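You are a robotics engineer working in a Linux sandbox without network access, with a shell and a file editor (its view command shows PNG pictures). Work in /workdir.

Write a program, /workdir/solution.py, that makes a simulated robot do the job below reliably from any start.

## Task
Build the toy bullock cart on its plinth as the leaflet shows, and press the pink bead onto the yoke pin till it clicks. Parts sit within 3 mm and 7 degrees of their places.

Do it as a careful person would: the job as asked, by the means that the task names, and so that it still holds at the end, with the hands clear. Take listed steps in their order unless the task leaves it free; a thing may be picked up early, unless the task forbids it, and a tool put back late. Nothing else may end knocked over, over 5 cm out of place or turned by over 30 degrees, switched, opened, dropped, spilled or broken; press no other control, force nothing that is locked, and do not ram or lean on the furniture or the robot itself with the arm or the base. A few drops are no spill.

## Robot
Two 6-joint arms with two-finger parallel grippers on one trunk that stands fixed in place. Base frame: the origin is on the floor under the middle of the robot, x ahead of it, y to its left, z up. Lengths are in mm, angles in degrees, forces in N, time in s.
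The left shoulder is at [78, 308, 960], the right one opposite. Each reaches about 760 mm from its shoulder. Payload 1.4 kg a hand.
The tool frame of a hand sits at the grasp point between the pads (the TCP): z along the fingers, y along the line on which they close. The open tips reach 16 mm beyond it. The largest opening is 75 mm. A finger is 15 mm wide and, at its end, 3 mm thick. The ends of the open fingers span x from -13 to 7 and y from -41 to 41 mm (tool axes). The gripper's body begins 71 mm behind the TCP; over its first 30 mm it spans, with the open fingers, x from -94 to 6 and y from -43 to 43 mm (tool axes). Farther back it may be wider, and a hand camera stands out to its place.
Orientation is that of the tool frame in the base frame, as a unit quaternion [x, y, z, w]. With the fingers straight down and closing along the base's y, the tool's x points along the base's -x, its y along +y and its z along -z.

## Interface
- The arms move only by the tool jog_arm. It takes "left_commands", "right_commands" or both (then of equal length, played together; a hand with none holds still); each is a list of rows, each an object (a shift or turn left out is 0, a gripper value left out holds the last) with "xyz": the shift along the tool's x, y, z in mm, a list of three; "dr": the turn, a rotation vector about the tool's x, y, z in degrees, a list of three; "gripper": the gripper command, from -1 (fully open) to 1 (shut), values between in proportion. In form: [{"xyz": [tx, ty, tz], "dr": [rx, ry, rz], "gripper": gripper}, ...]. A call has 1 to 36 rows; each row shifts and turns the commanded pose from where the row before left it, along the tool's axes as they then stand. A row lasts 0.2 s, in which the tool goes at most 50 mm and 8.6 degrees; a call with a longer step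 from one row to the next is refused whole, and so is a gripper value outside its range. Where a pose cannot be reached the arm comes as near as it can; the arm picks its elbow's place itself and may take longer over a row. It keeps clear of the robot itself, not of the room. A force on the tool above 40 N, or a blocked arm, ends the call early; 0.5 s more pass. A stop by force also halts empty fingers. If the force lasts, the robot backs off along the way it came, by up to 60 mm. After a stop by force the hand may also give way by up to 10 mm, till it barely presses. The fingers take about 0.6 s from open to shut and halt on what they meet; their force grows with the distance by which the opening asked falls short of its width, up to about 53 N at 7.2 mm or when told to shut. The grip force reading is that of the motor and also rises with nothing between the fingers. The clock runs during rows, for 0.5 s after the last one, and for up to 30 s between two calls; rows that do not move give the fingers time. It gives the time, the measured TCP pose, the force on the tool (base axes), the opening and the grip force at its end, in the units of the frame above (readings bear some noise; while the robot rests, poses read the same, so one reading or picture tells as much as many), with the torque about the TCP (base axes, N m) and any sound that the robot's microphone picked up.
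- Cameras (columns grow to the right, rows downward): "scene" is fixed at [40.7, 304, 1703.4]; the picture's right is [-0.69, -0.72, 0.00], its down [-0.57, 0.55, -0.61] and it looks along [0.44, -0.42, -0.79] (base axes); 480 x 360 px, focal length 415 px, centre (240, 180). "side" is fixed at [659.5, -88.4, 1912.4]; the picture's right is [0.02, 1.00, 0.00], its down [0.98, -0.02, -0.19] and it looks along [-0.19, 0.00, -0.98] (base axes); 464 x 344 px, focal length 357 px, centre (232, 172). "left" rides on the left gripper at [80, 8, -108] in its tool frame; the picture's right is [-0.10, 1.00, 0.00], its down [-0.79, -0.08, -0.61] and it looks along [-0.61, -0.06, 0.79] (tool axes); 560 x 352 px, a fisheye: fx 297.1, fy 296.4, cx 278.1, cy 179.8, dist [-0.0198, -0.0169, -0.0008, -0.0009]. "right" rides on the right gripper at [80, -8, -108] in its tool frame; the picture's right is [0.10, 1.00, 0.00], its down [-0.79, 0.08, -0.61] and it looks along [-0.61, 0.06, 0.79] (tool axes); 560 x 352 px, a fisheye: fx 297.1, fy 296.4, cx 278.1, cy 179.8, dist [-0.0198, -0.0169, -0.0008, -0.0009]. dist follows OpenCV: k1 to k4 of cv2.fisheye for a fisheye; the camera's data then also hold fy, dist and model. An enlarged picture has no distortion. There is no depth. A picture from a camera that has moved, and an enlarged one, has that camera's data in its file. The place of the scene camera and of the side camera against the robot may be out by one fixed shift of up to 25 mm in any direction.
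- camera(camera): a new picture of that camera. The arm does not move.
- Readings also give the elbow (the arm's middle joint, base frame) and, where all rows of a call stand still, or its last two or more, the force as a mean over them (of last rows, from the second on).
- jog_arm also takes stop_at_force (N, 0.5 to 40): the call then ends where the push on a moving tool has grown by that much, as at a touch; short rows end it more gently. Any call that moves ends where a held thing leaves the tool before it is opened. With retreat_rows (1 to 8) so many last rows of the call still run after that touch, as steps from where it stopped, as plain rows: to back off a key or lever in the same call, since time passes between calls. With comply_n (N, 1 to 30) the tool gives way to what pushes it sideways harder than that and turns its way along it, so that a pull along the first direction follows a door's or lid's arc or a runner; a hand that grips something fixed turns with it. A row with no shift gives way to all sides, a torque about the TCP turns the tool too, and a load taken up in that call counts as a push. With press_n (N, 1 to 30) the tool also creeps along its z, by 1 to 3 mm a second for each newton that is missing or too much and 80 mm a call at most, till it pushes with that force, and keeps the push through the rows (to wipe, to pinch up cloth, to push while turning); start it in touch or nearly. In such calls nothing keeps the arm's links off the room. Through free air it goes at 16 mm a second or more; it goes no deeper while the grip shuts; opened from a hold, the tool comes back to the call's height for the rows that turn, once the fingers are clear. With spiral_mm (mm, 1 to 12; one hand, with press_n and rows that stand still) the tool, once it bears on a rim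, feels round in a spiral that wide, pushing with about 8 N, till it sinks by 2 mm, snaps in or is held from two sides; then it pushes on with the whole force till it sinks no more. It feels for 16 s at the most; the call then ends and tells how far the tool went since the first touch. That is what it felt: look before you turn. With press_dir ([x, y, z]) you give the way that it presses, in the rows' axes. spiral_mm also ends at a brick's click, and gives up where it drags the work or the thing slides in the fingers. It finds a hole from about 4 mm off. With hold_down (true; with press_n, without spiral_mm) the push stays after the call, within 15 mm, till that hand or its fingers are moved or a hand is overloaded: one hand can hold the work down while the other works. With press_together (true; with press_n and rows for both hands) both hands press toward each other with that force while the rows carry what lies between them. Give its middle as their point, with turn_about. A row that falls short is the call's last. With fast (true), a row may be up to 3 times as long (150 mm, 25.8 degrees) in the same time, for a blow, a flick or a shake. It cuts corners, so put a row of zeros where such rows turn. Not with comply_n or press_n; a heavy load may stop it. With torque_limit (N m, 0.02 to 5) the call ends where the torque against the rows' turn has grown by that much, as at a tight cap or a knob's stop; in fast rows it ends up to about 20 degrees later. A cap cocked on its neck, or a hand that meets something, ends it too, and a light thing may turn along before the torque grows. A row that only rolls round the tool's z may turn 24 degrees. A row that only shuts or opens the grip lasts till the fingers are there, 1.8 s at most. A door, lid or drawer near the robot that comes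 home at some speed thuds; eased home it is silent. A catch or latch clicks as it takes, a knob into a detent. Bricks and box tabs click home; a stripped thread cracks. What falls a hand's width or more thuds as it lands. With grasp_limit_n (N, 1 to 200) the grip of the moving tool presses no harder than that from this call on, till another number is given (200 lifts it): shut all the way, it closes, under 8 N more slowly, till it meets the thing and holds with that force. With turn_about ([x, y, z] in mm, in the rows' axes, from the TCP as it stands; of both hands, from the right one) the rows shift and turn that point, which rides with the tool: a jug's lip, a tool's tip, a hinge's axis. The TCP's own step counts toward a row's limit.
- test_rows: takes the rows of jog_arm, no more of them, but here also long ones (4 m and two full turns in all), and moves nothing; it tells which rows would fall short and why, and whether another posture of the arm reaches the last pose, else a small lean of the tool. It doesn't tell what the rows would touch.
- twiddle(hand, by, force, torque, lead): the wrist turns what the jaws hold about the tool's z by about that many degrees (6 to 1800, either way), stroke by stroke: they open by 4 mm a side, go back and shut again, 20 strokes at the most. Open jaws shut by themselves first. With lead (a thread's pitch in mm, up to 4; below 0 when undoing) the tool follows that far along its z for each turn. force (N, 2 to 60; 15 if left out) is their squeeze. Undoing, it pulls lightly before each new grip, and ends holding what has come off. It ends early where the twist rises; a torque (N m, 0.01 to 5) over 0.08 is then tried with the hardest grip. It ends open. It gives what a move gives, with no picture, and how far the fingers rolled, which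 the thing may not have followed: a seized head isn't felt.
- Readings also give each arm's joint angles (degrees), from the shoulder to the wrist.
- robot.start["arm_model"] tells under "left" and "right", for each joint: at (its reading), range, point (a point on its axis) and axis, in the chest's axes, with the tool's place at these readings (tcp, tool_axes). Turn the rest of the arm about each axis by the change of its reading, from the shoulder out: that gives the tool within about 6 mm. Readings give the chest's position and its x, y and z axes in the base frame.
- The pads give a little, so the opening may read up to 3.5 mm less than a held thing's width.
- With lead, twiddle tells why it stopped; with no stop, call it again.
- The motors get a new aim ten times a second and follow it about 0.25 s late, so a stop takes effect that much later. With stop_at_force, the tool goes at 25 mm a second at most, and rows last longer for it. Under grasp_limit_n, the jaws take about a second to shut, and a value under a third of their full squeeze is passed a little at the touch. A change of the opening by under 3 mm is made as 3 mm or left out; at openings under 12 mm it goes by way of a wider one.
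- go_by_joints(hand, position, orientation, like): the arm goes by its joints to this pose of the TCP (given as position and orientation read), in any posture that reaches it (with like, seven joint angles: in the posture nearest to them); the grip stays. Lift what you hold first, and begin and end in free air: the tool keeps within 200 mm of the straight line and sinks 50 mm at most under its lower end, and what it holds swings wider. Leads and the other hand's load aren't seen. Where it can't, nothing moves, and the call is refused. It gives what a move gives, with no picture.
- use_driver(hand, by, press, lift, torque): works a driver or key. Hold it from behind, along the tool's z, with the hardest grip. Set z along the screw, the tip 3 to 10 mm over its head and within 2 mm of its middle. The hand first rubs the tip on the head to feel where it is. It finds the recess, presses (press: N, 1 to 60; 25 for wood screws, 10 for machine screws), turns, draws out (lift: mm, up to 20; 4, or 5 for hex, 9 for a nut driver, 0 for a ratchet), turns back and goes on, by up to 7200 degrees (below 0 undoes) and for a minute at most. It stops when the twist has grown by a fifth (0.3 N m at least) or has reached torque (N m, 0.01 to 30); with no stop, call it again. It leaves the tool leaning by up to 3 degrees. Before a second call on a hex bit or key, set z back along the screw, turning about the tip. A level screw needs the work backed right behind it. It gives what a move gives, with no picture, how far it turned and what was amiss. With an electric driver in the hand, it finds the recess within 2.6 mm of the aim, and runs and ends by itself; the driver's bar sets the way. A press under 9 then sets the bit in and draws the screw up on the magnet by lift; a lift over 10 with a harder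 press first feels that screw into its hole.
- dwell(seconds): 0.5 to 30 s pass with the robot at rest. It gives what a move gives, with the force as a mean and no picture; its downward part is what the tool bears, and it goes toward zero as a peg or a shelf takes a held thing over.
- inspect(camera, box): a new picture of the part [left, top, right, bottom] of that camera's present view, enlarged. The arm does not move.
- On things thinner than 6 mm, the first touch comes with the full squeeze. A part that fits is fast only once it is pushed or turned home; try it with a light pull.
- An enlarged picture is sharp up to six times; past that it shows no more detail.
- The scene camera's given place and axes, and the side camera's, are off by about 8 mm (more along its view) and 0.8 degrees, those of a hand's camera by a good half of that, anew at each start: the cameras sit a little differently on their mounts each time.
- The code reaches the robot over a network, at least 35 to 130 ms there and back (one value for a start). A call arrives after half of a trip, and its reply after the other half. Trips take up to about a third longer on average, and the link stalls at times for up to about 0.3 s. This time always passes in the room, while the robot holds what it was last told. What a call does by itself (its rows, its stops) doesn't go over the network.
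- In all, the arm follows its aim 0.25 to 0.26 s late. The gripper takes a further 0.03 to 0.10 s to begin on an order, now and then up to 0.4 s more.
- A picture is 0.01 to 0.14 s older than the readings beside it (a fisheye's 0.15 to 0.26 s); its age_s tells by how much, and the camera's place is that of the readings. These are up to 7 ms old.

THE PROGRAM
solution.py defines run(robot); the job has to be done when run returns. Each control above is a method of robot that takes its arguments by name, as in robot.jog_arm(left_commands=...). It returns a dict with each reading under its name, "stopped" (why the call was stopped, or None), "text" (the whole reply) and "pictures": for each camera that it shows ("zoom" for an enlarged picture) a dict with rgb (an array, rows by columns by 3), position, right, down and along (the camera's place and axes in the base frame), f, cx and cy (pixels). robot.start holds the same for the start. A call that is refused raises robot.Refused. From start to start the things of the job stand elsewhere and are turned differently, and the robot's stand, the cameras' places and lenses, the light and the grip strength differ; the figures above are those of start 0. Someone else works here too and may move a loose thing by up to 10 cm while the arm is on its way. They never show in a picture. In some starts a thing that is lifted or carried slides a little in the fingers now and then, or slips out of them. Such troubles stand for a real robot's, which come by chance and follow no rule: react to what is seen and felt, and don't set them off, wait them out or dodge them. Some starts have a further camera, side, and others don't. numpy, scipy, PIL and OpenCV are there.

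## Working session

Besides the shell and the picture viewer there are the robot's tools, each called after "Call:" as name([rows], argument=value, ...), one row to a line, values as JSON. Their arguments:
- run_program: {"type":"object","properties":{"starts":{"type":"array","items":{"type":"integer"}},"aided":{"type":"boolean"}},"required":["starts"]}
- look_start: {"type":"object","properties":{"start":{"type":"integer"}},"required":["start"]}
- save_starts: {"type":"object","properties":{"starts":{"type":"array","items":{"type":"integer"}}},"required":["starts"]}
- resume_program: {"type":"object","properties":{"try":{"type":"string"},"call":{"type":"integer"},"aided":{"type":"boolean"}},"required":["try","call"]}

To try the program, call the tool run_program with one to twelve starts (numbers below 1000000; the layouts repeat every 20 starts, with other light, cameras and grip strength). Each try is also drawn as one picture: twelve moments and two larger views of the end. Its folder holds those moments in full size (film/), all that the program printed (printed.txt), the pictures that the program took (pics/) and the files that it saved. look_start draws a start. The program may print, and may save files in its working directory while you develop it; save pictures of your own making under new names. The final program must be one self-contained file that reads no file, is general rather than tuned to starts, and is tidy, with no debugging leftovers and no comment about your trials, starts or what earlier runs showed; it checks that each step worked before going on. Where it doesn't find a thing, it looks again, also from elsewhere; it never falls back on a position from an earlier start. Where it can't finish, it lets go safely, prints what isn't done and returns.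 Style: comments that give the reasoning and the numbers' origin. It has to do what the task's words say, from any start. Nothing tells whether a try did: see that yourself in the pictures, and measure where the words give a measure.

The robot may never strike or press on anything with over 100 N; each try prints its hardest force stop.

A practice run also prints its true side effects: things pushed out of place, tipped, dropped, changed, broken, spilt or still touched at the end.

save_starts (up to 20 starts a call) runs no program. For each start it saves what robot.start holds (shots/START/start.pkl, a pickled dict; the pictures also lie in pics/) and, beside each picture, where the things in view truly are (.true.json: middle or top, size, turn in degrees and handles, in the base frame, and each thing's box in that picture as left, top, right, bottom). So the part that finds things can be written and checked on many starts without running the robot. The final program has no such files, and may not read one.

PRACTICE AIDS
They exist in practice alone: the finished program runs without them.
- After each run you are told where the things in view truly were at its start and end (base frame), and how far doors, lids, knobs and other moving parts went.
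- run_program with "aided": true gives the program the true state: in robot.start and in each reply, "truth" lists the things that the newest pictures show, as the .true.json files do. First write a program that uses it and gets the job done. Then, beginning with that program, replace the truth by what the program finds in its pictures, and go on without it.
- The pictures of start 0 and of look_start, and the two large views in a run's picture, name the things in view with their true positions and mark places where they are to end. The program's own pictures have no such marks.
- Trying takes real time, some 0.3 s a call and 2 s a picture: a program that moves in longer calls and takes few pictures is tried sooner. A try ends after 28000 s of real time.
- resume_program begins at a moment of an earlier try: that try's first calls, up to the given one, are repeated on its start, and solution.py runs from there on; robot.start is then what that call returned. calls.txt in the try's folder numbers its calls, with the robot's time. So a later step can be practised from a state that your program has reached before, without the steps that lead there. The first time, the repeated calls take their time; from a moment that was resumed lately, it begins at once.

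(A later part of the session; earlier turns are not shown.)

```bash
cd /workdir && cat src/b_parts.py
```

```text
# ---------------------------------------------------------------- what things look like
# Sizes in mm, measured in enlarged pictures of the parts.

# Usual colour (RGB), and how much brightness and hue vary with the light (as logarithms).
PAINTS = {
    'unknown': (90, 90, 90, 1.2, 0.6),
    'table': (82, 102, 119, 0.4, 0.1),
    'tray': (157, 119, 79, 0.3, 0.09),
    'maroon': (84, 42, 34, 0.35, 0.15),
    'black': (30, 22, 20, 0.5, 0.17),
    'hole': (50, 26, 13, 0.5, 0.4),
    'peg': (165, 128, 86, 0.35, 0.11),
    'orange': (215, 113, 44, 0.25, 0.2),
    'red': (130, 42, 28, 0.35, 0.28),
    'yellow': (160, 118, 33, 0.35, 0.27),
    'green': (50, 92, 49, 0.35, 0.2),
    'blue': (49, 69, 119, 0.35, 0.2),
    'pink': (176, 68, 107, 0.35, 0.2),
    'white': (186, 175, 159, 0.3, 0.08),
    'paper': (180, 170, 159, 0.3, 0.08),
    'brass': (100, 80, 42, 0.5, 0.22),
    'skin': (145, 85, 50, 0.3, 0.15),
    'grey': (66, 63, 62, 0.6, 0.08),
}
PAINT_NUMBER = {name: number for number, name in enumerate(PAINTS)}

TABLE_TOP = 740
TRAY_HEIGHT = 16
PLINTH_HALF = np.array([138, 64])
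SLAB, POST_TOP = ~15.50, ~66.00          # heights of the plinth's top and of its posts
POCKET_X, POCKET_Y, POCKET_FLOOR = ~62.00, ~38.00, ~9.50
BED_X = ~-71.60                        # where the middle of the bed lies on the plinth
PEG_X = ~51.40                         # the plinth's pegs, from the middle of the bed
DECK, DECK_HALF = ~8.98, np.array([60, 30])       # thickness of the bed, and half its length and width
STAKE_X, STAKE_Y, RIDER_X = ~43.98, ~22.50, ~22.01
AXLE_Z, PIN_Y = ~-7.65, ~59.42            # the axle's height, and the cross holes in it
HUB, BOLSTER = ~9.90, ~30.08             # half the length of a hub, and of the block that it rests against
YOKE_X, POLE_TOP, SEAT_TOP = ~165.10, ~8.35, ~14.24
STAKE_TOP = ~39.83
BACK = ~47.55                          # height of the axis of a bullock's body


def peg(length, radius=2.5):
    """The profile of a peg with a pointed end, up to the shoulder at height 0."""
    return [(0, -length, 'peg'), (~1.38, -length, 'peg'), (radius, ~1.46 - length, 'peg'), (radius, 0, 'peg')]


def plinth_shape():
    (long, wide), half_x, half_y = PLINTH_HALF, ~35.50, ~13.50
    back, front = POCKET_X - half_x, POCKET_X + half_x
    solids = [box('maroon', (-long, back), (-wide, wide), (0, SLAB)), box('maroon', (front, long), (-wide, wide), (0, SLAB)),
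              box('maroon', (back, front), (-wide, wide), (0, POCKET_FLOOR))]
    for ys in ((-wide, -POCKET_Y - half_y), (half_y - POCKET_Y, POCKET_Y - half_y), (POCKET_Y + half_y, wide)):
        solids.append(box('maroon', (back, front), ys, (POCKET_FLOOR, SLAB)))
    for side, zs in itertools.product((1, -1), ((~0.08, ~1.70), (~10.88, ~12.29))):       # lines of the painted band
        solids.append(box('peg', (-135, 135), (side * wide, side * (wide + 0.05)), zs))
    for x in (BED_X - PEG_X, BED_X + PEG_X):
        solids.append(Lathe('black', [(~9.19, SLAB), (~7.63, ~21.39), (~5.84, ~39.26), (~7.64, ~58.57), (~7.95, POST_TOP),
                                      (2.6, POST_TOP), (2.6, ~73.13, 'peg'), (1.5, 74.7, 'peg'), (0, 74.7, 'peg')], shift(x, 0, 0)))
    solids.append(Lathe('black', [(~6.29, SLAB), (~4.41, ~22.24), (~2.87, ~38.53), (~4.60, ~58.88), (~5.61, POST_TOP), (0, POST_TOP)],
                        shift(BED_X + YOKE_X, 0, 0)))
    return Shape(solids, 1.5, 3)


def bed_shape():
    (long, wide), pole, block, seat, stub, pin = DECK_HALF, ~5.12, ~7.51, ~3.01, ~4.87, ~2.46
    solids = [box('orange', (-long, long), (-wide, wide), (0, DECK)),
              box('orange', (long, 234 - long), (-pole, pole), (0, POLE_TOP)),
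              box('maroon', (-block, block), (-BOLSTER, BOLSTER), (~-15.82, 0)),
              box('peg', (YOKE_X - seat, YOKE_X + seat), (-seat, seat), (POLE_TOP, SEAT_TOP)),
              Lathe('peg', [(pin, SEAT_TOP), (pin, ~23.26), (1.6, 25), (0, 25)], shift(YOKE_X, 0, 0))]
    for side in (1, -1):
        solids += [Lathe('peg', [(stub, BOLSTER), (stub, ~68.39), (3, 71), (0, 71)], along(side * Y, (0, 0, AXLE_Z))),
                   mouth((0, side * PIN_Y, AXLE_Z + stub - 0.1), ~2.08)]
        solids += [mouth((x, y, DECK), ~2.91) for x, y in ((side * PEG_X, 0), (side * RIDER_X, 0), (0, side * STAKE_Y),
                                                        (STAKE_X, side * STAKE_Y), (-STAKE_X, side * STAKE_Y))]
    return Shape(solids)


def wheel_shape():
    inner, side, tyre, outer, bore, nose, belly = ~33.83, ~3.97, ~2.99, ~41.34, ~6.40, ~8.27, ~10.69
    shoulder, lip = ~2.41, ~40.26
    solids = [Lathe('red', [(inner, -side), (lip, -side), (outer, -tyre), (outer, tyre, 'black'), (lip, side), (inner, side),
                            (inner, -side)]),
              Lathe('green', [(bore, -HUB), (nose, -HUB), (belly, -shoulder), (belly, shoulder), (nose, HUB), (bore, HUB),
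                              (bore, -HUB)])]
    for angle in np.arange(8) * 45 * DEG:
        way = np.array([np.cos(angle), np.sin(angle), 0])
        solids.append(rod('yellow', 10 * way, inner * way, ~2.17))
    return Shape(solids, 1.5)


def linchpin_shape():
    pin, length, top = ~1.88, ~10.96, ~18.18
    return Shape([Lathe('brass', [(0, -length), (~0.42, -length), (pin, ~-9.94), (pin, 0), (~4.73, 0), (~5.62, ~1.41), (~5.93, ~13.45),
                                  (~3.97, top), (0, top)])], 0.6, 1.5)


def stake_shape(paint):
    return Shape([Lathe(paint, peg(9) + [
        (~5.78, 0), (~5.82, ~3.99), (~4.70, ~7.69, 'black'), (~5.61, ~11.70), (~5.86, ~26.07), (~4.90, ~31.95), (~5.48, ~35.53, 'black'),
        (~5.53, ~35.59), (~6.02, STAKE_TOP), (~2.39, STAKE_TOP), (~2.59, ~48.97, 'peg'), (~0.62, 52, 'peg'), (0, 52, 'peg')])], 0.8, 2)


def churn_shape():
    return Shape([Lathe('blue', peg(9) + [
        (~7.89, 0), (~12.12, ~5.63), (~13.70, ~13.89), (~13.38, ~16.99, 'white'), (~12.13, ~21.99), (~5.98, ~30.43), (~6.81, ~35.01),
        (~9.11, ~39.53), (~9.47, ~45.95), (0, 47)])])


def driver_shape():
    top = ~64.45
    return Shape([Lathe('white', peg(9) + [
        (~10.92, 0), (~11.96, ~5.98), (~10.42, ~20.04), (~10.28, ~23.86, 'pink'), (~10.98, ~34.04), (~4.96, ~40.92), (~7.18, ~43.78, 'skin'),
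        (~7.97, ~53.33, 'skin'), (~8.98, ~53.08, 'pink'), (~12.15, ~57.24, 'pink'), (~9.76, top, 'pink'), (0, top, 'pink')])])


def bead_shape():
    top = ~19.07
    return Shape([Lathe('pink', [(0, 0), (~2.69, 0, 'hole'), (~6.39, 0), (~7.58, ~3.48), (~7.47, ~13.99), (~6.07, ~15.77), (~3.43, top),
                                 (0, top)])], 0.6, 1.5)


def rail_shape():
    return Shape([box('green', (-56, 56), (-6, 6), (0, 8))] + [mouth((x, 0, 8), ~2.75) for x in (-STAKE_X, 0, STAKE_X)])


def yoke_shape():
    long, wide, high, hole = ~57.81, ~5.70, ~6.67, ~3.33
    return Shape([box('blue', (-long, long), (-wide, wide), (0, high)), box('hole', (-hole, hole), (-hole, hole), (high, high + 0.04))])


def bullock_shape():
    long, wide, base = ~34.40, ~13.03, ~6.64
    solids = [box('green', (-long, long), (-wide, wide), (0, base)),
              Lathe('white', [(0, ~-37.72), (~7.62, ~-36.77), (~12.35, ~-31.29), (~13.70, ~-17.76), (~14.11, ~-15.85, 'yellow'),
                              (~14.15, ~2.20, 'red'), (~13.64, ~4.06, 'yellow'), (~13.68, ~17.03), (~12.15, ~24.72), (0, ~37.16)],
                    along(X, (0, 0, BACK))),
              ball('white', (~13.16, 0, ~62.35), ~7.78),
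              rod('white', (~20.85, 0, ~49.59), (~45.58, 0, ~54.70), ~7.92, ~7.30),
              Lathe('white', [(0, ~-1.93), (~3.97, 0), (~8.46, ~7.07), (~5.07, ~23.40), (~4.36, ~27.40, 'black'), (0, 24, 'black')],
                    along((1, 0, ~-0.62), (~44.94, 0, ~60.72))),
              rod('black', (~-39.39, 0, ~49.51), (~-39.58, 0, ~25.95), 1.3)]
    for side in (1, -1):
        horn = [(~48.12, side * ~4.40, ~62.57), (~48.11, side * ~10.83, ~68.79), (~48.07, side * ~11.20, ~77.50), (~49.17, side * ~6.34, 85)]
        solids += [rod('orange', horn[i], horn[i + 1], 2.6 - 0.6 * i, 2 - 0.6 * i) for i in range(3)]
        solids += [Lathe('white', [(~3.75, base), (~3.55, ~10.47, 'black'), (~2.95, ~19.56), (~5.59, 42)], shift(x, side * ~6.98, 0))
                   for x in (~19.90, ~-24.00)]
    return Shape(solids, 1.3)


# The trays: origin in the middle of the top; x runs from the near edge to the far one.
LEFT_HOLES = [(~-110.05, ~65.11), (~-110.04, ~0.04)]
RIGHT_HOLES = [(~-85.12, ~-49.90), (~-85.26, ~-108.16)]
BED_AT = (65, 60, 20)
WHEELS_AT = [(-50, 65.5, 29.2), (-50, -59.5, 29.2)]
STAKES_AT = [(x, y, 0) for x in (-105.5, -55.5) for y in (105, 55, 5)]       # the first and the last are yellow
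RAILS_AT = [(-0.5, 63, 8), (44.5, 63, 8)]
YOKE_AT = (89.5, 63.5, 8)
TRAY_HALF = np.array([140, 135])


def tray_shape(holes, radius, battens):
    return Shape([box('tray', *np.outer(TRAY_HALF, (-1, 1)), (-TRAY_HEIGHT, 0))] + [mouth((x, y, 0), radius) for x, y in holes]
                 + [box('tray', xs, (y - 3, y + 3), (0, height)) for xs, y, height in battens], 2, 4)


def left_tray_shape():
    return tray_shape(LEFT_HOLES, ~2.48, [((~29.78, ~100.30), y, BED_AT[2]) for y in (~26.59, ~97.05)])


def right_tray_shape():
    return tray_shape(RIGHT_HOLES, ~3.26, [((~-18.69, ~108.78), y, YOKE_AT[2]) for y in (~40.96, ~85.80)])


# A finger in tool axes, with its pad at y = 0. Each level is z, then the spans in x and in y.
FINGER = np.array([(-71, -85, 7, 3, 23), (-56.2, -69.3, 8.5, 3.2, 22.5), (-12.8, -31.8, 8, 0.85, 5.9), (14.6, -7.2, 7, 0, 2.4),
                   (16, -3.4, 4.7, 0, 1.8)])


def finger_spans(z):
    return [np.interp(z, FINGER[:, 0], span) for span in FINGER.T[1:]]


def finger_shape(side):
    rings = [[(x, side * y, level[0]) for x in level[1:3] for y in level[3:]] for level in FINGER]
    return Shape([Block('grey', low + high) for low, high in zip(rings, rings[1:])], 1, 3)


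def palm_shape():
    """The gripper's body, with the camera on its stalk and the motor that rolls it."""
    return Shape([box('grey', (-94, 6), (-50, 50), (-90, -71)), rod('grey', (-44, 0, -90), (-44, 0, -200), 29),
                  box('grey', (-20, 76), (-9, 9), (-124, -114))], 8, 8)


def leaflet_shape():
    """A board that leans back on a stand. The origin is the middle of its lower edge."""
    wide, back, high = ~210.00, ~143.00, ~270.00
    return Shape([Block('paper', [(x + thick, y, z) for x, z in ((0, 0), (back, high)) for thick in (0, 3) for y in (-wide, wide)]),
                  box('paper', (3, ~190.00), (-wide, wide), (0, 3))], 4, 8)
```

```bash
cd /workdir && ls runs/034_start70 runs/034_start70/film; grep -n "wheel" runs/034_start70/log.txt | tail -12 | cut -c1-260; grep -n "wheel" runs/032_start59/log.txt | tail -8 | cut -c1-260; cat shots/0/pics/*scene.true.json | head -c 1500
```

```text
runs/034_start70:
calls.txt
ck
film
film.png
log.txt
o
pics
printed.txt
replies.pkl
solution.py

runs/034_start70/film:
00_0s.png
01_57s.png
02_142s.png
03_226s.png
04_318s.png
05_508s.png
06_696s.png
07_1062s.png
08_1244s.png
09_1461s.png
10_1848s.png
11_2128s.png
386:[294 546/842]     look right j0 bed 0.70 wheel 0.73
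388:[297 550/849]     look left j0 bed 0.79 wheel 0.77
390:[298 550/851]     look right j0 bed 0.71 wheel 0.76
490:[384 723/1092]     look left j0 bed 0.69 wheel 0.68 wheel 0.72 plint 0.65 bullo 0.79 bullo 0.77 linch 0.85
833:[655 1194/1596]     look left j0 bed 0.67 wheel 0.72 wheel 0.72 stake 0.77 stake 0.69 stake 0.78 plint 0.72 bullo 0.81 bullo 0.79 drive 0.76 churn 0.69 linch 0.81 linch 0.83
1033:[798 1464/1940]     look left j0 bed 0.64 wheel 0.75 wheel 0.71 stake 0.55 stake 0.63 stake 0.70 stake 0.76 stake 0.76 stake 0.77 rail 0.86 plint 0.73 bullo 0.79 bullo 0.78 drive 0.74 churn 0.83 linch 0.80 linch 0.84
1115:[867 1611/2139]     look left j3 bed 0.67 wheel 0.76 wheel 0.68 stake 0.64 stake 0.61 stake 0.73 stake 0.74 stake 0.48 rail 0.82 rail 0.80 plint 0.75 bullo 0.81 bullo 0.77 drive 0.74 churn 0.78 linch 0.75 linch 0.86
1167:[921 1717/2281]     look left j1 bed 0.66 wheel 0.76 wheel 0.70 stake 0.66 stake 0.55 stake 0.72 stake 0.61 stake 0.72 stake 0.86 rail 0.83 rail 0.84 plint 0.71 bullo 0.80 bullo 0.77 drive 0.73 churn 0.81 linch 0.80 linch 0.84
1238:[985 1848/2444]     look left j0 bed 0.71 wheel 0.80 wheel 0.72 stake 0.83 stake 0.76 stake 0.72 stake 0.76 stake 0.77 rail 0.64 rail 0.71 plint 0.73 bullo 0.75 bullo 0.66 drive 0.69 linch 0.85 linch 0.77
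1247:[990 1885/2511]     look left j0 bed 0.55 wheel 0.40 yoke 0.85
1253:[1000 1925/2597]     look right j0 bed 0.76 wheel 0.75 wheel 0.66 stake 0.71 stake 0.79 stake 0.78 stake 0.84 stake 0.71 stake 0.76 rail 0.76 rail 0.73 plint 0.71 bullo 0.76 bullo 0.75 drive 0.71 churn 0.63 linch 0.78
1376:[1095 2116/3124]     look left j0 bed 0.81 wheel 0.71 wheel 0.73 stake 0.60 stake 0.71 stake 0.70 stake 0.67 stake 0.65 stake 0.67 rail 0.69 rail 0.75 plint 0.71 bullo 0.68 bullo 0.73 drive 0.73 churn 0.57 bead 0.83 linch 0.77 yoke 0.80
520:[409 722/1245]     look right j0 bed 0.59 wheel 0.75
531:[416 731/1262]     look left j0 bed 0.61 wheel 0.78
533:[417 731/1265]     look right j0 bed 0.61 wheel 0.72
535:[420 736/1271]     look left j0 bed 0.65 wheel 0.76
537:[421 736/1273]     look right j0 bed 0.66 wheel 0.74
1036:[792 1334/2275]     look left j0 bed 0.69 wheel 0.40 stake 0.23 stake 0.69
1044:[797 1346/2301]     look left j0 bed 0.66 wheel 0.22 stake 0.69 churn 0.38
1500:[1148 1956/3795]     look right j0 bed 0.73 wheel 0.63 wheel 0.73 stake 0.70 stake 0.79 stake 0.75 stake 0.77 stake 0.67 stake 0.74 rail 0.80 rail 0.82 yoke 0.71 plint 0.70 bullo 0.72 drive 0.80 churn 0.70 linch 0.76 bead 0.81 bullo 0.70
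{"time_s": 0.0, "things": [{"name": "cart plinth", "centre": [581.0, -77.0, 777.0], "size": [276.0, 128.0, 75.0], "yaw": -90.0, "tilt": 0, "foot_top_z": [740.0, 815.0], "box": [154, 158, 261, 245]}, {"name": "brass linchpin", "centre": [542.0, 373.0, 755.0], "size": [12.0, 12.0, 30.0], "yaw": 55.0, "tilt": 2, "foot_top_z": [740.0, 771.0], "box": [64, 315, 71, 322]}, {"name": "cart side rail", "centre": [550.0, -324.0, 768.0], "size": [112.0, 12.0, 8.0], "yaw": -85.0, "tilt": 0, "foot_top_z": [764.0, 772.0], "box": [266, 141, 293, 166]}, {"name": "cart wheel", "centre": [495.0, 156.0, 785.0], "size": [83.0, 83.0, 20.0], "yaw": -90.0, "tilt": 90, "foot_top_z": [743.0, 828.0], "box": [141, 252, 172, 281]}, {"name": "cart wheel", "centre": [495.0, 281.0, 785.0], "size": [83.0, 83.0, 20.0], "yaw": -90.0, "tilt": 90, "foot_top_z": [743.0, 828.0], "box": [93, 287, 128, 317]}, {"name": "brass linchpin", "centre": [416.0, 55.0, 755.0], "size": [12.0, 12.0, 30.0], "yaw": 15.0, "tilt": 2, "foot_top_z": [740.0, 771.0], "box": [208, 264, 214, 271]}, {"name": "cart side rail", "centre": [595.0, -320.0, 768.0], "size": [112.0, 12.0, 8.0], "yaw": -85.0, "tilt": 0, "foot_top_z": [764.0, 772.0], "box": [254, 134, 281, 158]}, {"name": "red cart stake", "centre": [446.0, -341.0, 777.0], "size": [12.0, 12.0, 61.0], "yaw": 95.0, "tilt": 0, "foot_top_z": [747.0, 808.0], "box": [308, 161, 314, 175]}, {"name": "wooden bullock", "centre": [675.0, -431.0, 798.0], "size": [108.0, 28.0, 85.0], "yaw": 155
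```

```bash
cd /workdir && cat src/f_arm.py
```

```text
# ---------------------------------------------------------------- the arms
# Joints: heading, shoulder, elbow, wrist pitch, wrist yaw, roll. The lengths are those of the robot's arm model.

UPPER_ARM, FOREARM, WRIST, TOOL = (0, 0, 264), (-60, 0, 245), (0, 0, 74), (44, 0, 166.3)
JOINT_AXES, LINKS = (Z, Y, Y, Y, -X, Z), ((20, 0, 0), UPPER_ARM, FOREARM, WRIST, (0, 0, 0), TOOL)
# The stops, less a margin. With the elbow straighter than this the hand sways for seconds, unseen by the readings.
LOWEST, HIGHEST = np.array([-120, -60, 36, -85, -80, -115]) * DEG, np.array([120, 110, 165, 85, 80, 115]) * DEG
# Friction makes a joint stop this far short of its command after a sudden step, and after a steady move (measured).
BAND, LAG = np.array([[0.26, 1.2, 0.8, 0.7, 0.6, 0.5], [0.27, 1.2, 0.95, 1.1, 0.62, 0.55]]) * DEG
SCATTER = np.array([0.3, 0.25, 0.2, 0.18, 0.12, 0.1]) * DEG         # of a small turn; the first joint also has play
TICK = 0.1 * DEG        # joints are read in such steps
STIFFNESS = np.array([80, 80, 80, 10, 10, 10]) * 1000.0     # N mm a radian; from how joints lag under a known push
HELD_UP = np.array([2.5, 4.5, 4.5, 4.5, 4, 4]) * DEG        # twice the most that a joint falls short in free air
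OPEN = 75
GENTLY = 0.1        # of the full speed: 24 mm a second, at which a touch on the table stays far under 40 N


def link_poses(side, joints):
    """The frames at the shoulder, elbow, wrist pitch, wrist centre (twice) and TCP."""
    pose, poses = shift(60, 300 * side, 960), []
    for axis, link, angle in zip(JOINT_AXES, LINKS, np.moveaxis(joints, -1, 0)):
        pose = pose @ turn(axis, angle) @ shift(link)
        poses.append(pose)
    return poses


def joints_for(side, poses):
    """The joint angles that give these TCP poses, with the elbow up; NaN beyond the arm's reach."""
    x, y, z = np.moveaxis(poses[..., :3, :3], (-1, -2), (0, 1))
    wrist = TOOL[0] * -x + TOOL[2] * -z + np.moveaxis(poses[..., :3, 3] - (60, 300 * side, 960), -1, 0)
    heading = np.arctan2(wrist[1], wrist[0])
    cos, sin = np.cos(heading), np.sin(heading)
    pitch = np.arctan2(cos * z[0] + sin * z[1], z[2]) % (2 * np.pi)
    yaw = np.arcsin(np.clip(cos * z[1] - sin * z[0], -1, 1))
    roll = np.arctan2(cos * x[1] - sin * x[0], cos * y[1] - sin * y[0])
    out = np.hypot(wrist[0], wrist[1]) - LINKS[0][0] - WRIST[2] * np.sin(pitch)
    up, upper, fore = wrist[2] - WRIST[2] * np.cos(pitch), UPPER_ARM[2], np.linalg.norm(FOREARM)
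    bend = (out ** 2 + up ** 2 - upper ** 2 - fore ** 2) / (2 * upper * fore)
    bend = np.arccos(np.where(abs(bend) < 1, bend, np.nan))
    shoulder = np.arctan2(out, up) - np.arctan2(fore * np.sin(bend), upper + fore * np.cos(bend))
    elbow = bend - np.arctan2(FOREARM[0], FOREARM[2])
    return np.stack([heading, shoulder, elbow, pitch - shoulder - elbow, yaw, roll], -1)


def camera_pose(data):
    axes = np.c_[data['right'], data['down'], data['along']]
    return frame(Rotation.from_matrix(axes).as_matrix(), data['position'])


class Camera(Node):
    """A camera; its given place is off by a little that stays the same throughout."""

    def __init__(self, world, robot, name, hand=None):
        super().__init__(world, name)
        self.robot, self.hand, self.lens = robot, hand, robot.start['pictures'][name]
        self.mount = camera_pose(self.lens) if hand is None else inverse(hand.reading) @ camera_pose(self.lens)
        self.put(hand, self.mount, *((0.8, 16) if hand is None else (0.5, 3.5)))

    def box(self, points):
        """The corners of the part of the camera's view that holds these points, as far as they are in it."""
        lens, size = self.lens, np.array(self.lens['rgb'].shape[1::-1])
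        seen = carry(inverse(self.pose()), points)
        off_axis = np.minimum(angle_between(seen, Z), 80 * DEG)[:, None]
        pixels = (lens['cx'], lens['cy']) + lens['f'] * unit(seen[:, :2]) * (off_axis if 'dist' in lens else np.tan(off_axis))
        low, high = np.clip(pixels.min(0), 0, size), np.clip(pixels.max(0), 0, size)
        half = np.maximum((high - low) / 2, size / 12)          # it is sharp up to six times
        middle = np.clip((low + high) / 2, half, size - half)
        return np.array([middle - half, middle + half]).astype(int)

    def zoom(self, points):
        return Picture(self.robot.inspect(camera=self.name, box=self.box(points).ravel().tolist())['pictures']['zoom'], self)

    def preview(self, points):
        """The view that a hand's enlarged picture of these points would have."""
        lens, size = self.lens, np.full(2, self.lens['rgb'].shape[1])
        corners = np.array(list(itertools.product(*(self.box(points) - (lens['cx'], lens['cy'])).T))) / lens['f']
        corners = unit(corners) * np.tan(np.minimum(np.linalg.norm(corners, axis=1, keepdims=True), 1.1))
        focal = size[0] / np.ptp(corners, axis=0).max()
        return View(self, focal, (size - focal * (corners.min(0) + corners.max(0))) / 2, size)


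class Hand(Node):
    """An arm. Its node is the true tool frame: the reading, turned and shifted about the TCP (in base axes) by an
    error of which one part lasts and one part wanders as the arm moves."""

    LASTING, WANDERING = np.repeat([3.5 * DEG, 6], 3), np.repeat([1.1 * DEG, 3.5], 3)
    SETTLE = 2      # rows of rest after a move; before that the hand still swings and pictures lag

    def __init__(self, world, robot, name):
        super().__init__(world, name, size=12)
        self.robot, self.side, self.held = robot, 1 if name == 'left' else -1, None
        self.errors, self.reading = np.zeros(12), None
        self.shunned = []       # postures that the arm has failed to get to
        world.spread[self.slots, self.slots] = np.diag(np.r_[self.LASTING, self.WANDERING] ** 2)
        self.fingers = [Node(world, 'finger', finger_shape(side), 0) for side in (1, -1)]
        palm = Node(world, 'palm', palm_shape(), 0)
        self.limbs = [Node(world, 'limb', Shape([rod('unknown', -np.array(link), (0, 0, 0), 50)], 30, 30), 0) for link in LINKS[1:4]]
        for node in self.fingers + [palm]:
            node.parent = self
        self.body = self.fingers + [palm] + self.limbs
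        world.scenery += self.body
        world.hands.append(self)
        self.take_in(robot.start)
        self.camera = Camera(world, robot, name, self)
        self.band, self.lag = BAND.copy(), LAG.copy()
        self.lose_aim()

    def motion(self):
        motion = np.zeros((6, len(self.belief.spread)))
        motion[:, self.slots] = np.tile(adjoint(shift(self.local[:3, 3])), 2)
        return motion

    def correct(self, step):
        self.errors = self.errors + step
        self.local = self.true_pose(self.reading)

    def true_pose(self, reading, sign=1):
        """The true pose at a reading, or with sign -1 the reading at a true pose."""
        error = sign * (self.errors[:6] + self.errors[6:])
        return frame(turn(error[:3])[:3, :3] @ reading[..., :3, :3], reading[..., :3, 3] + error[3:])

    def joints_for(self, poses):
        return joints_for(self.side, self.true_pose(poses, -1))

    def strain(self, joints):
        """The cost of a posture: 0 well within the joints' ranges, rising toward their ends, infinite beyond."""
        room = np.minimum(joints - LOWEST, HIGHEST - joints) / DEG
        cost = np.sum(np.clip(1 - room / (10, 10, 34, 12, 20, 14), 0, 1) ** 2, -1)
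        for other in self.shunned:
            cost = cost + 1.5 * np.exp(-np.sum((joints - other) ** 2, -1) / (30 * DEG) ** 2)
        return np.where(np.all(room > 0, -1), 4 * cost, np.inf)

    def wander(self, travel):
        """The wandering error is renewed over some 200 mm of travel."""
        keep, slots, spread = np.exp(-travel / 200), slice(self.slots.start + 6, self.slots.stop), self.belief.spread
        spread[slots] *= keep
        spread[:, slots] *= keep
        spread[slots, slots] += np.diag(self.WANDERING ** 2 * (1 - keep ** 2))
        self.errors = self.errors * np.repeat([1, keep], 6)

    def stand(self, joints, width):
        """Sets the arm's frames to a posture, a real or an imagined one."""
        poses = link_poses(self.side, joints)
        if self.reading is not None:
            step = inverse(self.reading) @ poses[-1]
            self.wander(np.linalg.norm(step[:3, 3]) + 200 * np.linalg.norm(rotvec(step)))
        self.joints, self.width, self.reading, self.local = joints, width, poses[-1], self.true_pose(poses[-1])
        for finger, side in zip(self.fingers, (1, -1)):
            finger.local = shift(0, side * width / 2, 0)
        for limb, pose in zip(self.limbs, poses[1:]):
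            limb.local = pose

    def take_in(self, reply):
        """Takes the pose from the joints' readings; the reading of the pose itself has more noise."""
        heading, shoulder, _, elbow, pitch, yaw, roll = np.array(reply[self.name + '_joint angles']) * DEG
        self.stand(np.array([-self.side * heading, shoulder, elbow, pitch, self.side * (yaw - 90 * DEG), -self.side * roll]),
                   reply[self.name + '_grip_width'])

    def lose_aim(self):
        """The aim is the posture to which the motors pull. It can't be read, only reckoned from the rows sent (which
        add up to aim + bias) and from where the joints stop. Once the robot has set it by itself, that starts anew."""
        self.aim, self.bias, self.aim_known = self.joints.copy(), np.zeros(6), np.zeros(6, bool)

    def rows(self, aims, paces):
        """Rows that take the aim through these postures, straight in the joints and at such shares of the full speed."""
        joints, self.aim = [self.aim + self.bias], aims[-1]
        for aim, pace in zip(np.add(aims, self.bias), np.broadcast_to(paces, len(aims))):
            for count in itertools.count(1):
                poses = link_poses(self.side, np.linspace(joints[-1], aim, count + 1))[-1]
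                moves = inverse(poses[:-1]) @ poses[1:]
                size = max(np.linalg.norm(moves[:, :3, 3], axis=1).max() / 48, np.linalg.norm(rotvec(moves), axis=1).max() / (8.4 * DEG))
                if size < pace:
                    break
            joints += list(np.linspace(joints[-1], aim, count + 1)[1:])
        poses = link_poses(self.side, np.array(joints))[-1]
        moves = inverse(poses[:-1]) @ poses[1:]
        return [{'xyz': xyz, 'dr': dr} for xyz, dr in zip(moves[:, :3, 3].tolist(), (rotvec(moves) / DEG).tolist())]

    def send(self, rows):
        """Plays rows."""
        for first in range(0, len(rows), 36):
            try:
                reply = self.robot.jog_arm(**{self.name + '_commands': rows[first:first + 36]})
            except self.robot.Refused as refusal:
                self.lose_aim()
                raise Trouble(f'a move was refused: {refusal}')
            if self.held is not None and any(sound in str(reply.get('heard')) for sound in ('snap', 'click')):
                self.held.must_click = False
            stopped = reply['stopped'] or next((key for key in reply if 'out of reach' in key), None)
            if stopped and self.held is not None:
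                reply = self.robot.dwell(seconds=0.6)       # if the part is gone, the fingers show it by then
            for hand in self.belief.hands:      # an arm at rest creeps, too
                hand.take_in(reply)
            if stopped:
                self.lose_aim()
            for hand in self.belief.hands:
                hand.check_hold()
            if stopped:
                raise Trouble(f'a move of the {self.name} arm ended early: {stopped}')

    def check_hold(self):
        """Fingers that lose a part shut all the way."""
        if self.held is not None and self.width < 0.5:
            part, self.held = self.held, None
            part.hand_over(None)
            part.local, part.checked = self.belief.settle(part.shape, part.local), False
            raise Trouble(f'the {part.name} slipped out of the {self.name} hand')

    def relax(self, *rows):
        """Takes the aim back to the joints, so that the arm no longer pushes; then plays these rows."""
        self.send(self.rows([self.joints], 1) + list(rows))

    def go(self, path, pace=1.0, opening=None, free=True):
        """Goes through these postures. Each joint's aim leads by what friction takes in its direction, and by nothing
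        where it is to stand; at a slow pace that lead is taken up first, so that the joints start together.
        A free move is one that should touch nothing."""
        aims, last, far = [self.aim], self.joints, np.sum(abs(np.diff([self.joints, *path], axis=0))) > 15 * DEG
        paces = []
        for joints, speed in zip(path, np.broadcast_to(pace, len(path))):
            change = joints - last
            ways = np.sign(change) * (abs(change) > TICK)
            if speed < 1 and np.any(abs(last + 0.9 * ways * self.band - aims[-1]) > 0.6 * self.band):
                aims.append(last + 0.9 * ways * self.band)
                paces.append(max(speed, 0.4))
            aims.append(joints + ways * self.lag)
            paces.append(speed)
            last = joints
        rows = self.rows(aims[1:], paces) + [{} for _ in range(self.SETTLE if far else 1)]
        if opening is not None:
            rows[0]['gripper'] = 1 - 2 * opening / OPEN
        self.send(rows)
        if free and (self.held is None or not self.held.large):       # under the plinth's weight the arm sags
            if self.aim_known.all() and np.any(abs(last - self.joints) > HELD_UP):
                log('      held up', ((last - self.joints) / DEG).round(1))
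                self.relax()
                self.lose_aim()
                raise Trouble(f'something holds the {self.name} arm up')
            known = self.aim_known
            self.learn_friction(self.lag, LAG, ways * (abs(change) > 3 * TICK), last - self.joints, 0.25)
            # A bias that outlasts long moves is a fault in the sum of the rows.
            self.bias = self.bias * np.where(known, 0.7 if far else 1, 0.1)

    def learn_friction(self, band, usual, ways, miss, gain, drifted=False):
        """A joint that falls short has its aim elsewhere than reckoned, or a wider band; one that drifts unasked,
        the former. The bias is bounded, since it may just as well be a touch that holds the joint back."""
        most = np.where(self.aim_known, 2, 6) * DEG
        bias = np.clip(self.bias + ((ways != 0) | drifted) * np.where(self.aim_known, gain, 0.8) * miss, -most, most)
        band[:] = np.clip(band + 0.3 * gain * self.aim_known * ways * miss, 0.7 * usual, 1.4 * usual)
        self.aim, self.bias, self.aim_known = self.aim + self.bias - bias, bias, self.aim_known | (ways != 0)

    def nudge(self, change):
        """Turns some joints a little while friction holds the rest. From rest a joint jumps by half a degree at least,
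        so smaller turns are made by a pulse of one row: the drive passes on 0.6 of that, and the joint makes 0.7 of
        what lies beyond its band. Returns False if the joints act as though the hand had met something."""
        start, ways, small = self.joints, np.sign(change), abs(change) < 0.65 * DEG
        change = np.where(small, change, change - 0.15 * DEG * ways)        # going too far would cost more
        lead = np.where(small, (change / 0.7 + ways * self.band) / 0.6, change + ways * self.band)
        aims = [start + lead, start + ~small * lead, start + ~small * change]
        if np.any(abs(self.aim - start) > 0.5 * self.band):
            aims.insert(0, start)
        self.send(self.rows(aims, 1))
        miss = start + change - self.joints + 0.5 * TICK * ways * (self.joints == start)
        if np.any(self.aim_known & (abs(miss) > 1.3 * DEG + 0.15 * abs(change))):
            log('      nudge blocked', (miss / DEG).round(1))
            self.relax()
            return False
        self.learn_friction(self.band, BAND, ways, miss / np.where(small, 0.7, 1), np.where(small, 0.45, 0.25), abs(miss) > 1.5 * TICK)
        return True

    def line(self, start, end):
        """Postures along the straight line between two true poses."""
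        count = int(np.linalg.norm(end[:3, 3] - start[:3, 3]) / 30) + 1
        shares = np.arange(1, count + 1) / count
        path = self.joints_for(shift(np.outer(shares, end[:3, 3] - start[:3, 3])) @ start @ turn(rotvec(inverse(start) @ end), shares))
        # Planning keeps a margin that may be used up here.
        if not np.all((path > LOWEST - np.array([3, 3, 10, 3, 6, 3]) * DEG) & (path < HIGHEST + 3 * DEG)):
            raise Trouble(f'the {self.name} arm does not reach')
        return list(path)

    def slide(self, *poses, pace=0.6, **options):
        """Goes to true poses in straight lines, all at one pace or each at its own."""
        lines = list(map(self.line, (self.pose(), *poses), poses))
        self.go(sum(lines, []), np.repeat(np.broadcast_to(pace, len(poses)), [len(line) for line in lines]), **options)

    def withdraw(self, move, pace=0.4):
        """Gets away from a touch by that shift or, where the arm can't do so, by rising from the shoulder."""
        try:
            path = self.line(self.pose(), shift(move) @ self.pose())
        except Trouble:
            path = [self.joints - np.eye(6)[1] * np.linalg.norm(move) / 450]
        self.go(path, pace, free=False)

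    def rates(self, points):
        """How points that ride on the tool move as each joint turns (joints, points, 3)."""
        places = carry(self.true_pose(link_poses(self.side, self.joints + 1e-4 * np.eye(7, 6))[-1]), points)
        return (places[:6] - places[6]) / 1e-4

    def leader(self, points, way):
        """The joint that moves these points most nearly along that line, and by how much for each radian."""
        rates = self.rates(points).mean(1)
        joint = np.argmax(abs(unit(rates[:5]) @ way))
        return joint, rates[joint] @ way

    def fewest_turns(self, points, miss, tolerance, way=None):
        """The change of joints that makes up for the miss of these points best, counting the scatter and the tilt that
        each joint brings. If a way is given, the joint that leads along it is free, and only the miss across it counts."""
        rates, free = self.rates(points), [] if way is None else [self.leader(points, way)[0]]
        if way is not None:     # it matters less that the points arrive together
            rates, miss = (v - 0.6 * ((v - v.mean(-2, keepdims=True)) @ way)[..., None] * way for v in (rates, miss))
        options = []
        for count in range(4):
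            for joints in itertools.combinations([joint for joint in range(6) if joint not in free], count):
                joints, change = list(joints), np.zeros(6)
                change[joints + free] = np.linalg.lstsq(rates[joints + free].reshape(-1, miss.size).T, miss.ravel(), 1e-6)[0]
                left = np.linalg.norm(miss - np.tensordot(change, rates, 1), axis=1).max()
                if count == 0 and left < tolerance:
                    return change, True
                tilt = np.linalg.norm([change[0], change[1:4].sum(), change[4], 0.4 * change[5]]) / DEG
                scatter = ((SCATTER ** 2 + (0.15 * change) ** 2) * dot(rates, rates).mean(1) + 0.02) @ (abs(change) > TICK / 2)
                options.append((left ** 2 + 0.15 * (scatter + tilt ** 2), left, change))
        _, left, change = min(options[1:], key=lambda option: option[0])
        return (change, False) if left < options[0][1] - 0.25 else (options[0][2], True)

    def trim(self, points, targets, way=None, gap=0, tolerance=1.8):
        """Brings points that ride on the tool to their targets, step by step and with as few joints as will do,
        while friction holds the others. With a way (outward), they stop about that gap short of the targets, where
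        one joint alone can take them on: its path is then free of scatter. Returns how far they were moved: infinite
        after a touch, and 100 more if they did not come to rest in line."""
        start, misses = carry(self.pose(), points), [np.inf] * 2
        for _ in range(6 if way is None else 9):
            miss = targets - carry(self.pose(), points)
            misses.append(np.linalg.norm(miss, axis=1).max())
            if way is None and misses[-1] > max(3, 0.7 * misses[-3]):       # two steps have brought it no nearer
                return np.inf
            change, done = self.fewest_turns(points, miss, tolerance, way)
            if way is not None:
                joint, rate = self.leader(points, way)
                change[joint] += gap / rate
                change[joint] *= not -gap < change[joint] * rate < 0.55 * gap
                done = done and change[joint] == 0
            log('      trim', (targets - carry(self.pose(), points)).round(1).tolist(), (change / DEG).round(2), done)
            if done:
                break
            if not self.nudge(change * (abs(change) > 0.3 * TICK)):
                return np.inf
        return np.linalg.norm(carry(self.pose(), points) - start, axis=1).max() + 100 * (way is not None and not done)

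    def led_on(self, points, way, distance):
        """The posture in which the leading joint alone has moved these points that far along the way."""
        joint, rate = self.leader(points, way)
        return self.joints + np.eye(6)[joint] * distance / rate

    def back_off(self, points, way, distance):
        """Takes these points off a touch by one joint, so that the others keep their aim. It may well stick at first."""
        goal = np.mean(carry(self.pose(), points) @ way) + distance
        for extra in (0, 4, 9):
            short = goal - np.mean(carry(self.pose(), points) @ way)
            if short > 0.35 * distance:
                self.go([self.led_on(points, way, short + extra)], 0.2, free=False)

    def stab(self, points, targets, way, depth):
        """Takes the points on by the leading joint alone, which may fall a degree short, till they are past the targets
        or held up. Only once they are in do the other joints join in, to take them straight on to that depth."""
        def gap():
            return np.mean((carry(self.pose(), points) - targets) @ way)

        past = 3.5
        for _ in range(3):
            before, goal = gap(), self.led_on(points, way, -gap() - past)
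            self.go([goal], GENTLY, free=False)
            log('      led', round(before, 1), round(gap(), 1), 'joint', self.leader(points, way)[0] + 1)
            if gap() < -2 or before - 0.7 < gap() < 2:
                break
            past += min(gap() + 3.5, 6)
        if 1.5 - depth < gap() < -2:
            end = shift(np.mean(targets - carry(self.pose(), points), 0) - depth * way) @ self.pose()
            lead = (goal - self.joints) * np.eye(6)[self.leader(points, way)[0]]
            self.go([joints + lead for joints in self.line(self.pose(), end)], GENTLY, free=False)

    def bear(self, point, loads):
        """Bears on what the hand touches with each load in turn: a force (N) at that point of the tool and a torque
        (N mm) about it, in base axes. The wrist is so soft that an aim which merely lay beyond the touch would bend it;
        instead each joint's aim leads by its share of the load."""
        tools = self.true_pose(link_poses(self.side, self.joints + 1e-4 * np.eye(7, 6))[-1]) @ shift(point)
        rates = np.c_[tools[:6, :3, 3] - tools[6, :3, 3], rotvec(tools[:6] @ inverse(tools[6]))] / 1e-4
        leads = np.asarray(loads) @ rates.T / STIFFNESS
        leads += self.band * np.clip(3 * leads / self.band, -1, 1)
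        self.send(self.rows(list(self.joints + leads), 0.35) + [{}])

    def grip(self, opening):
        self.relax({'gripper': 1 - 2 * opening / OPEN}, {})
```

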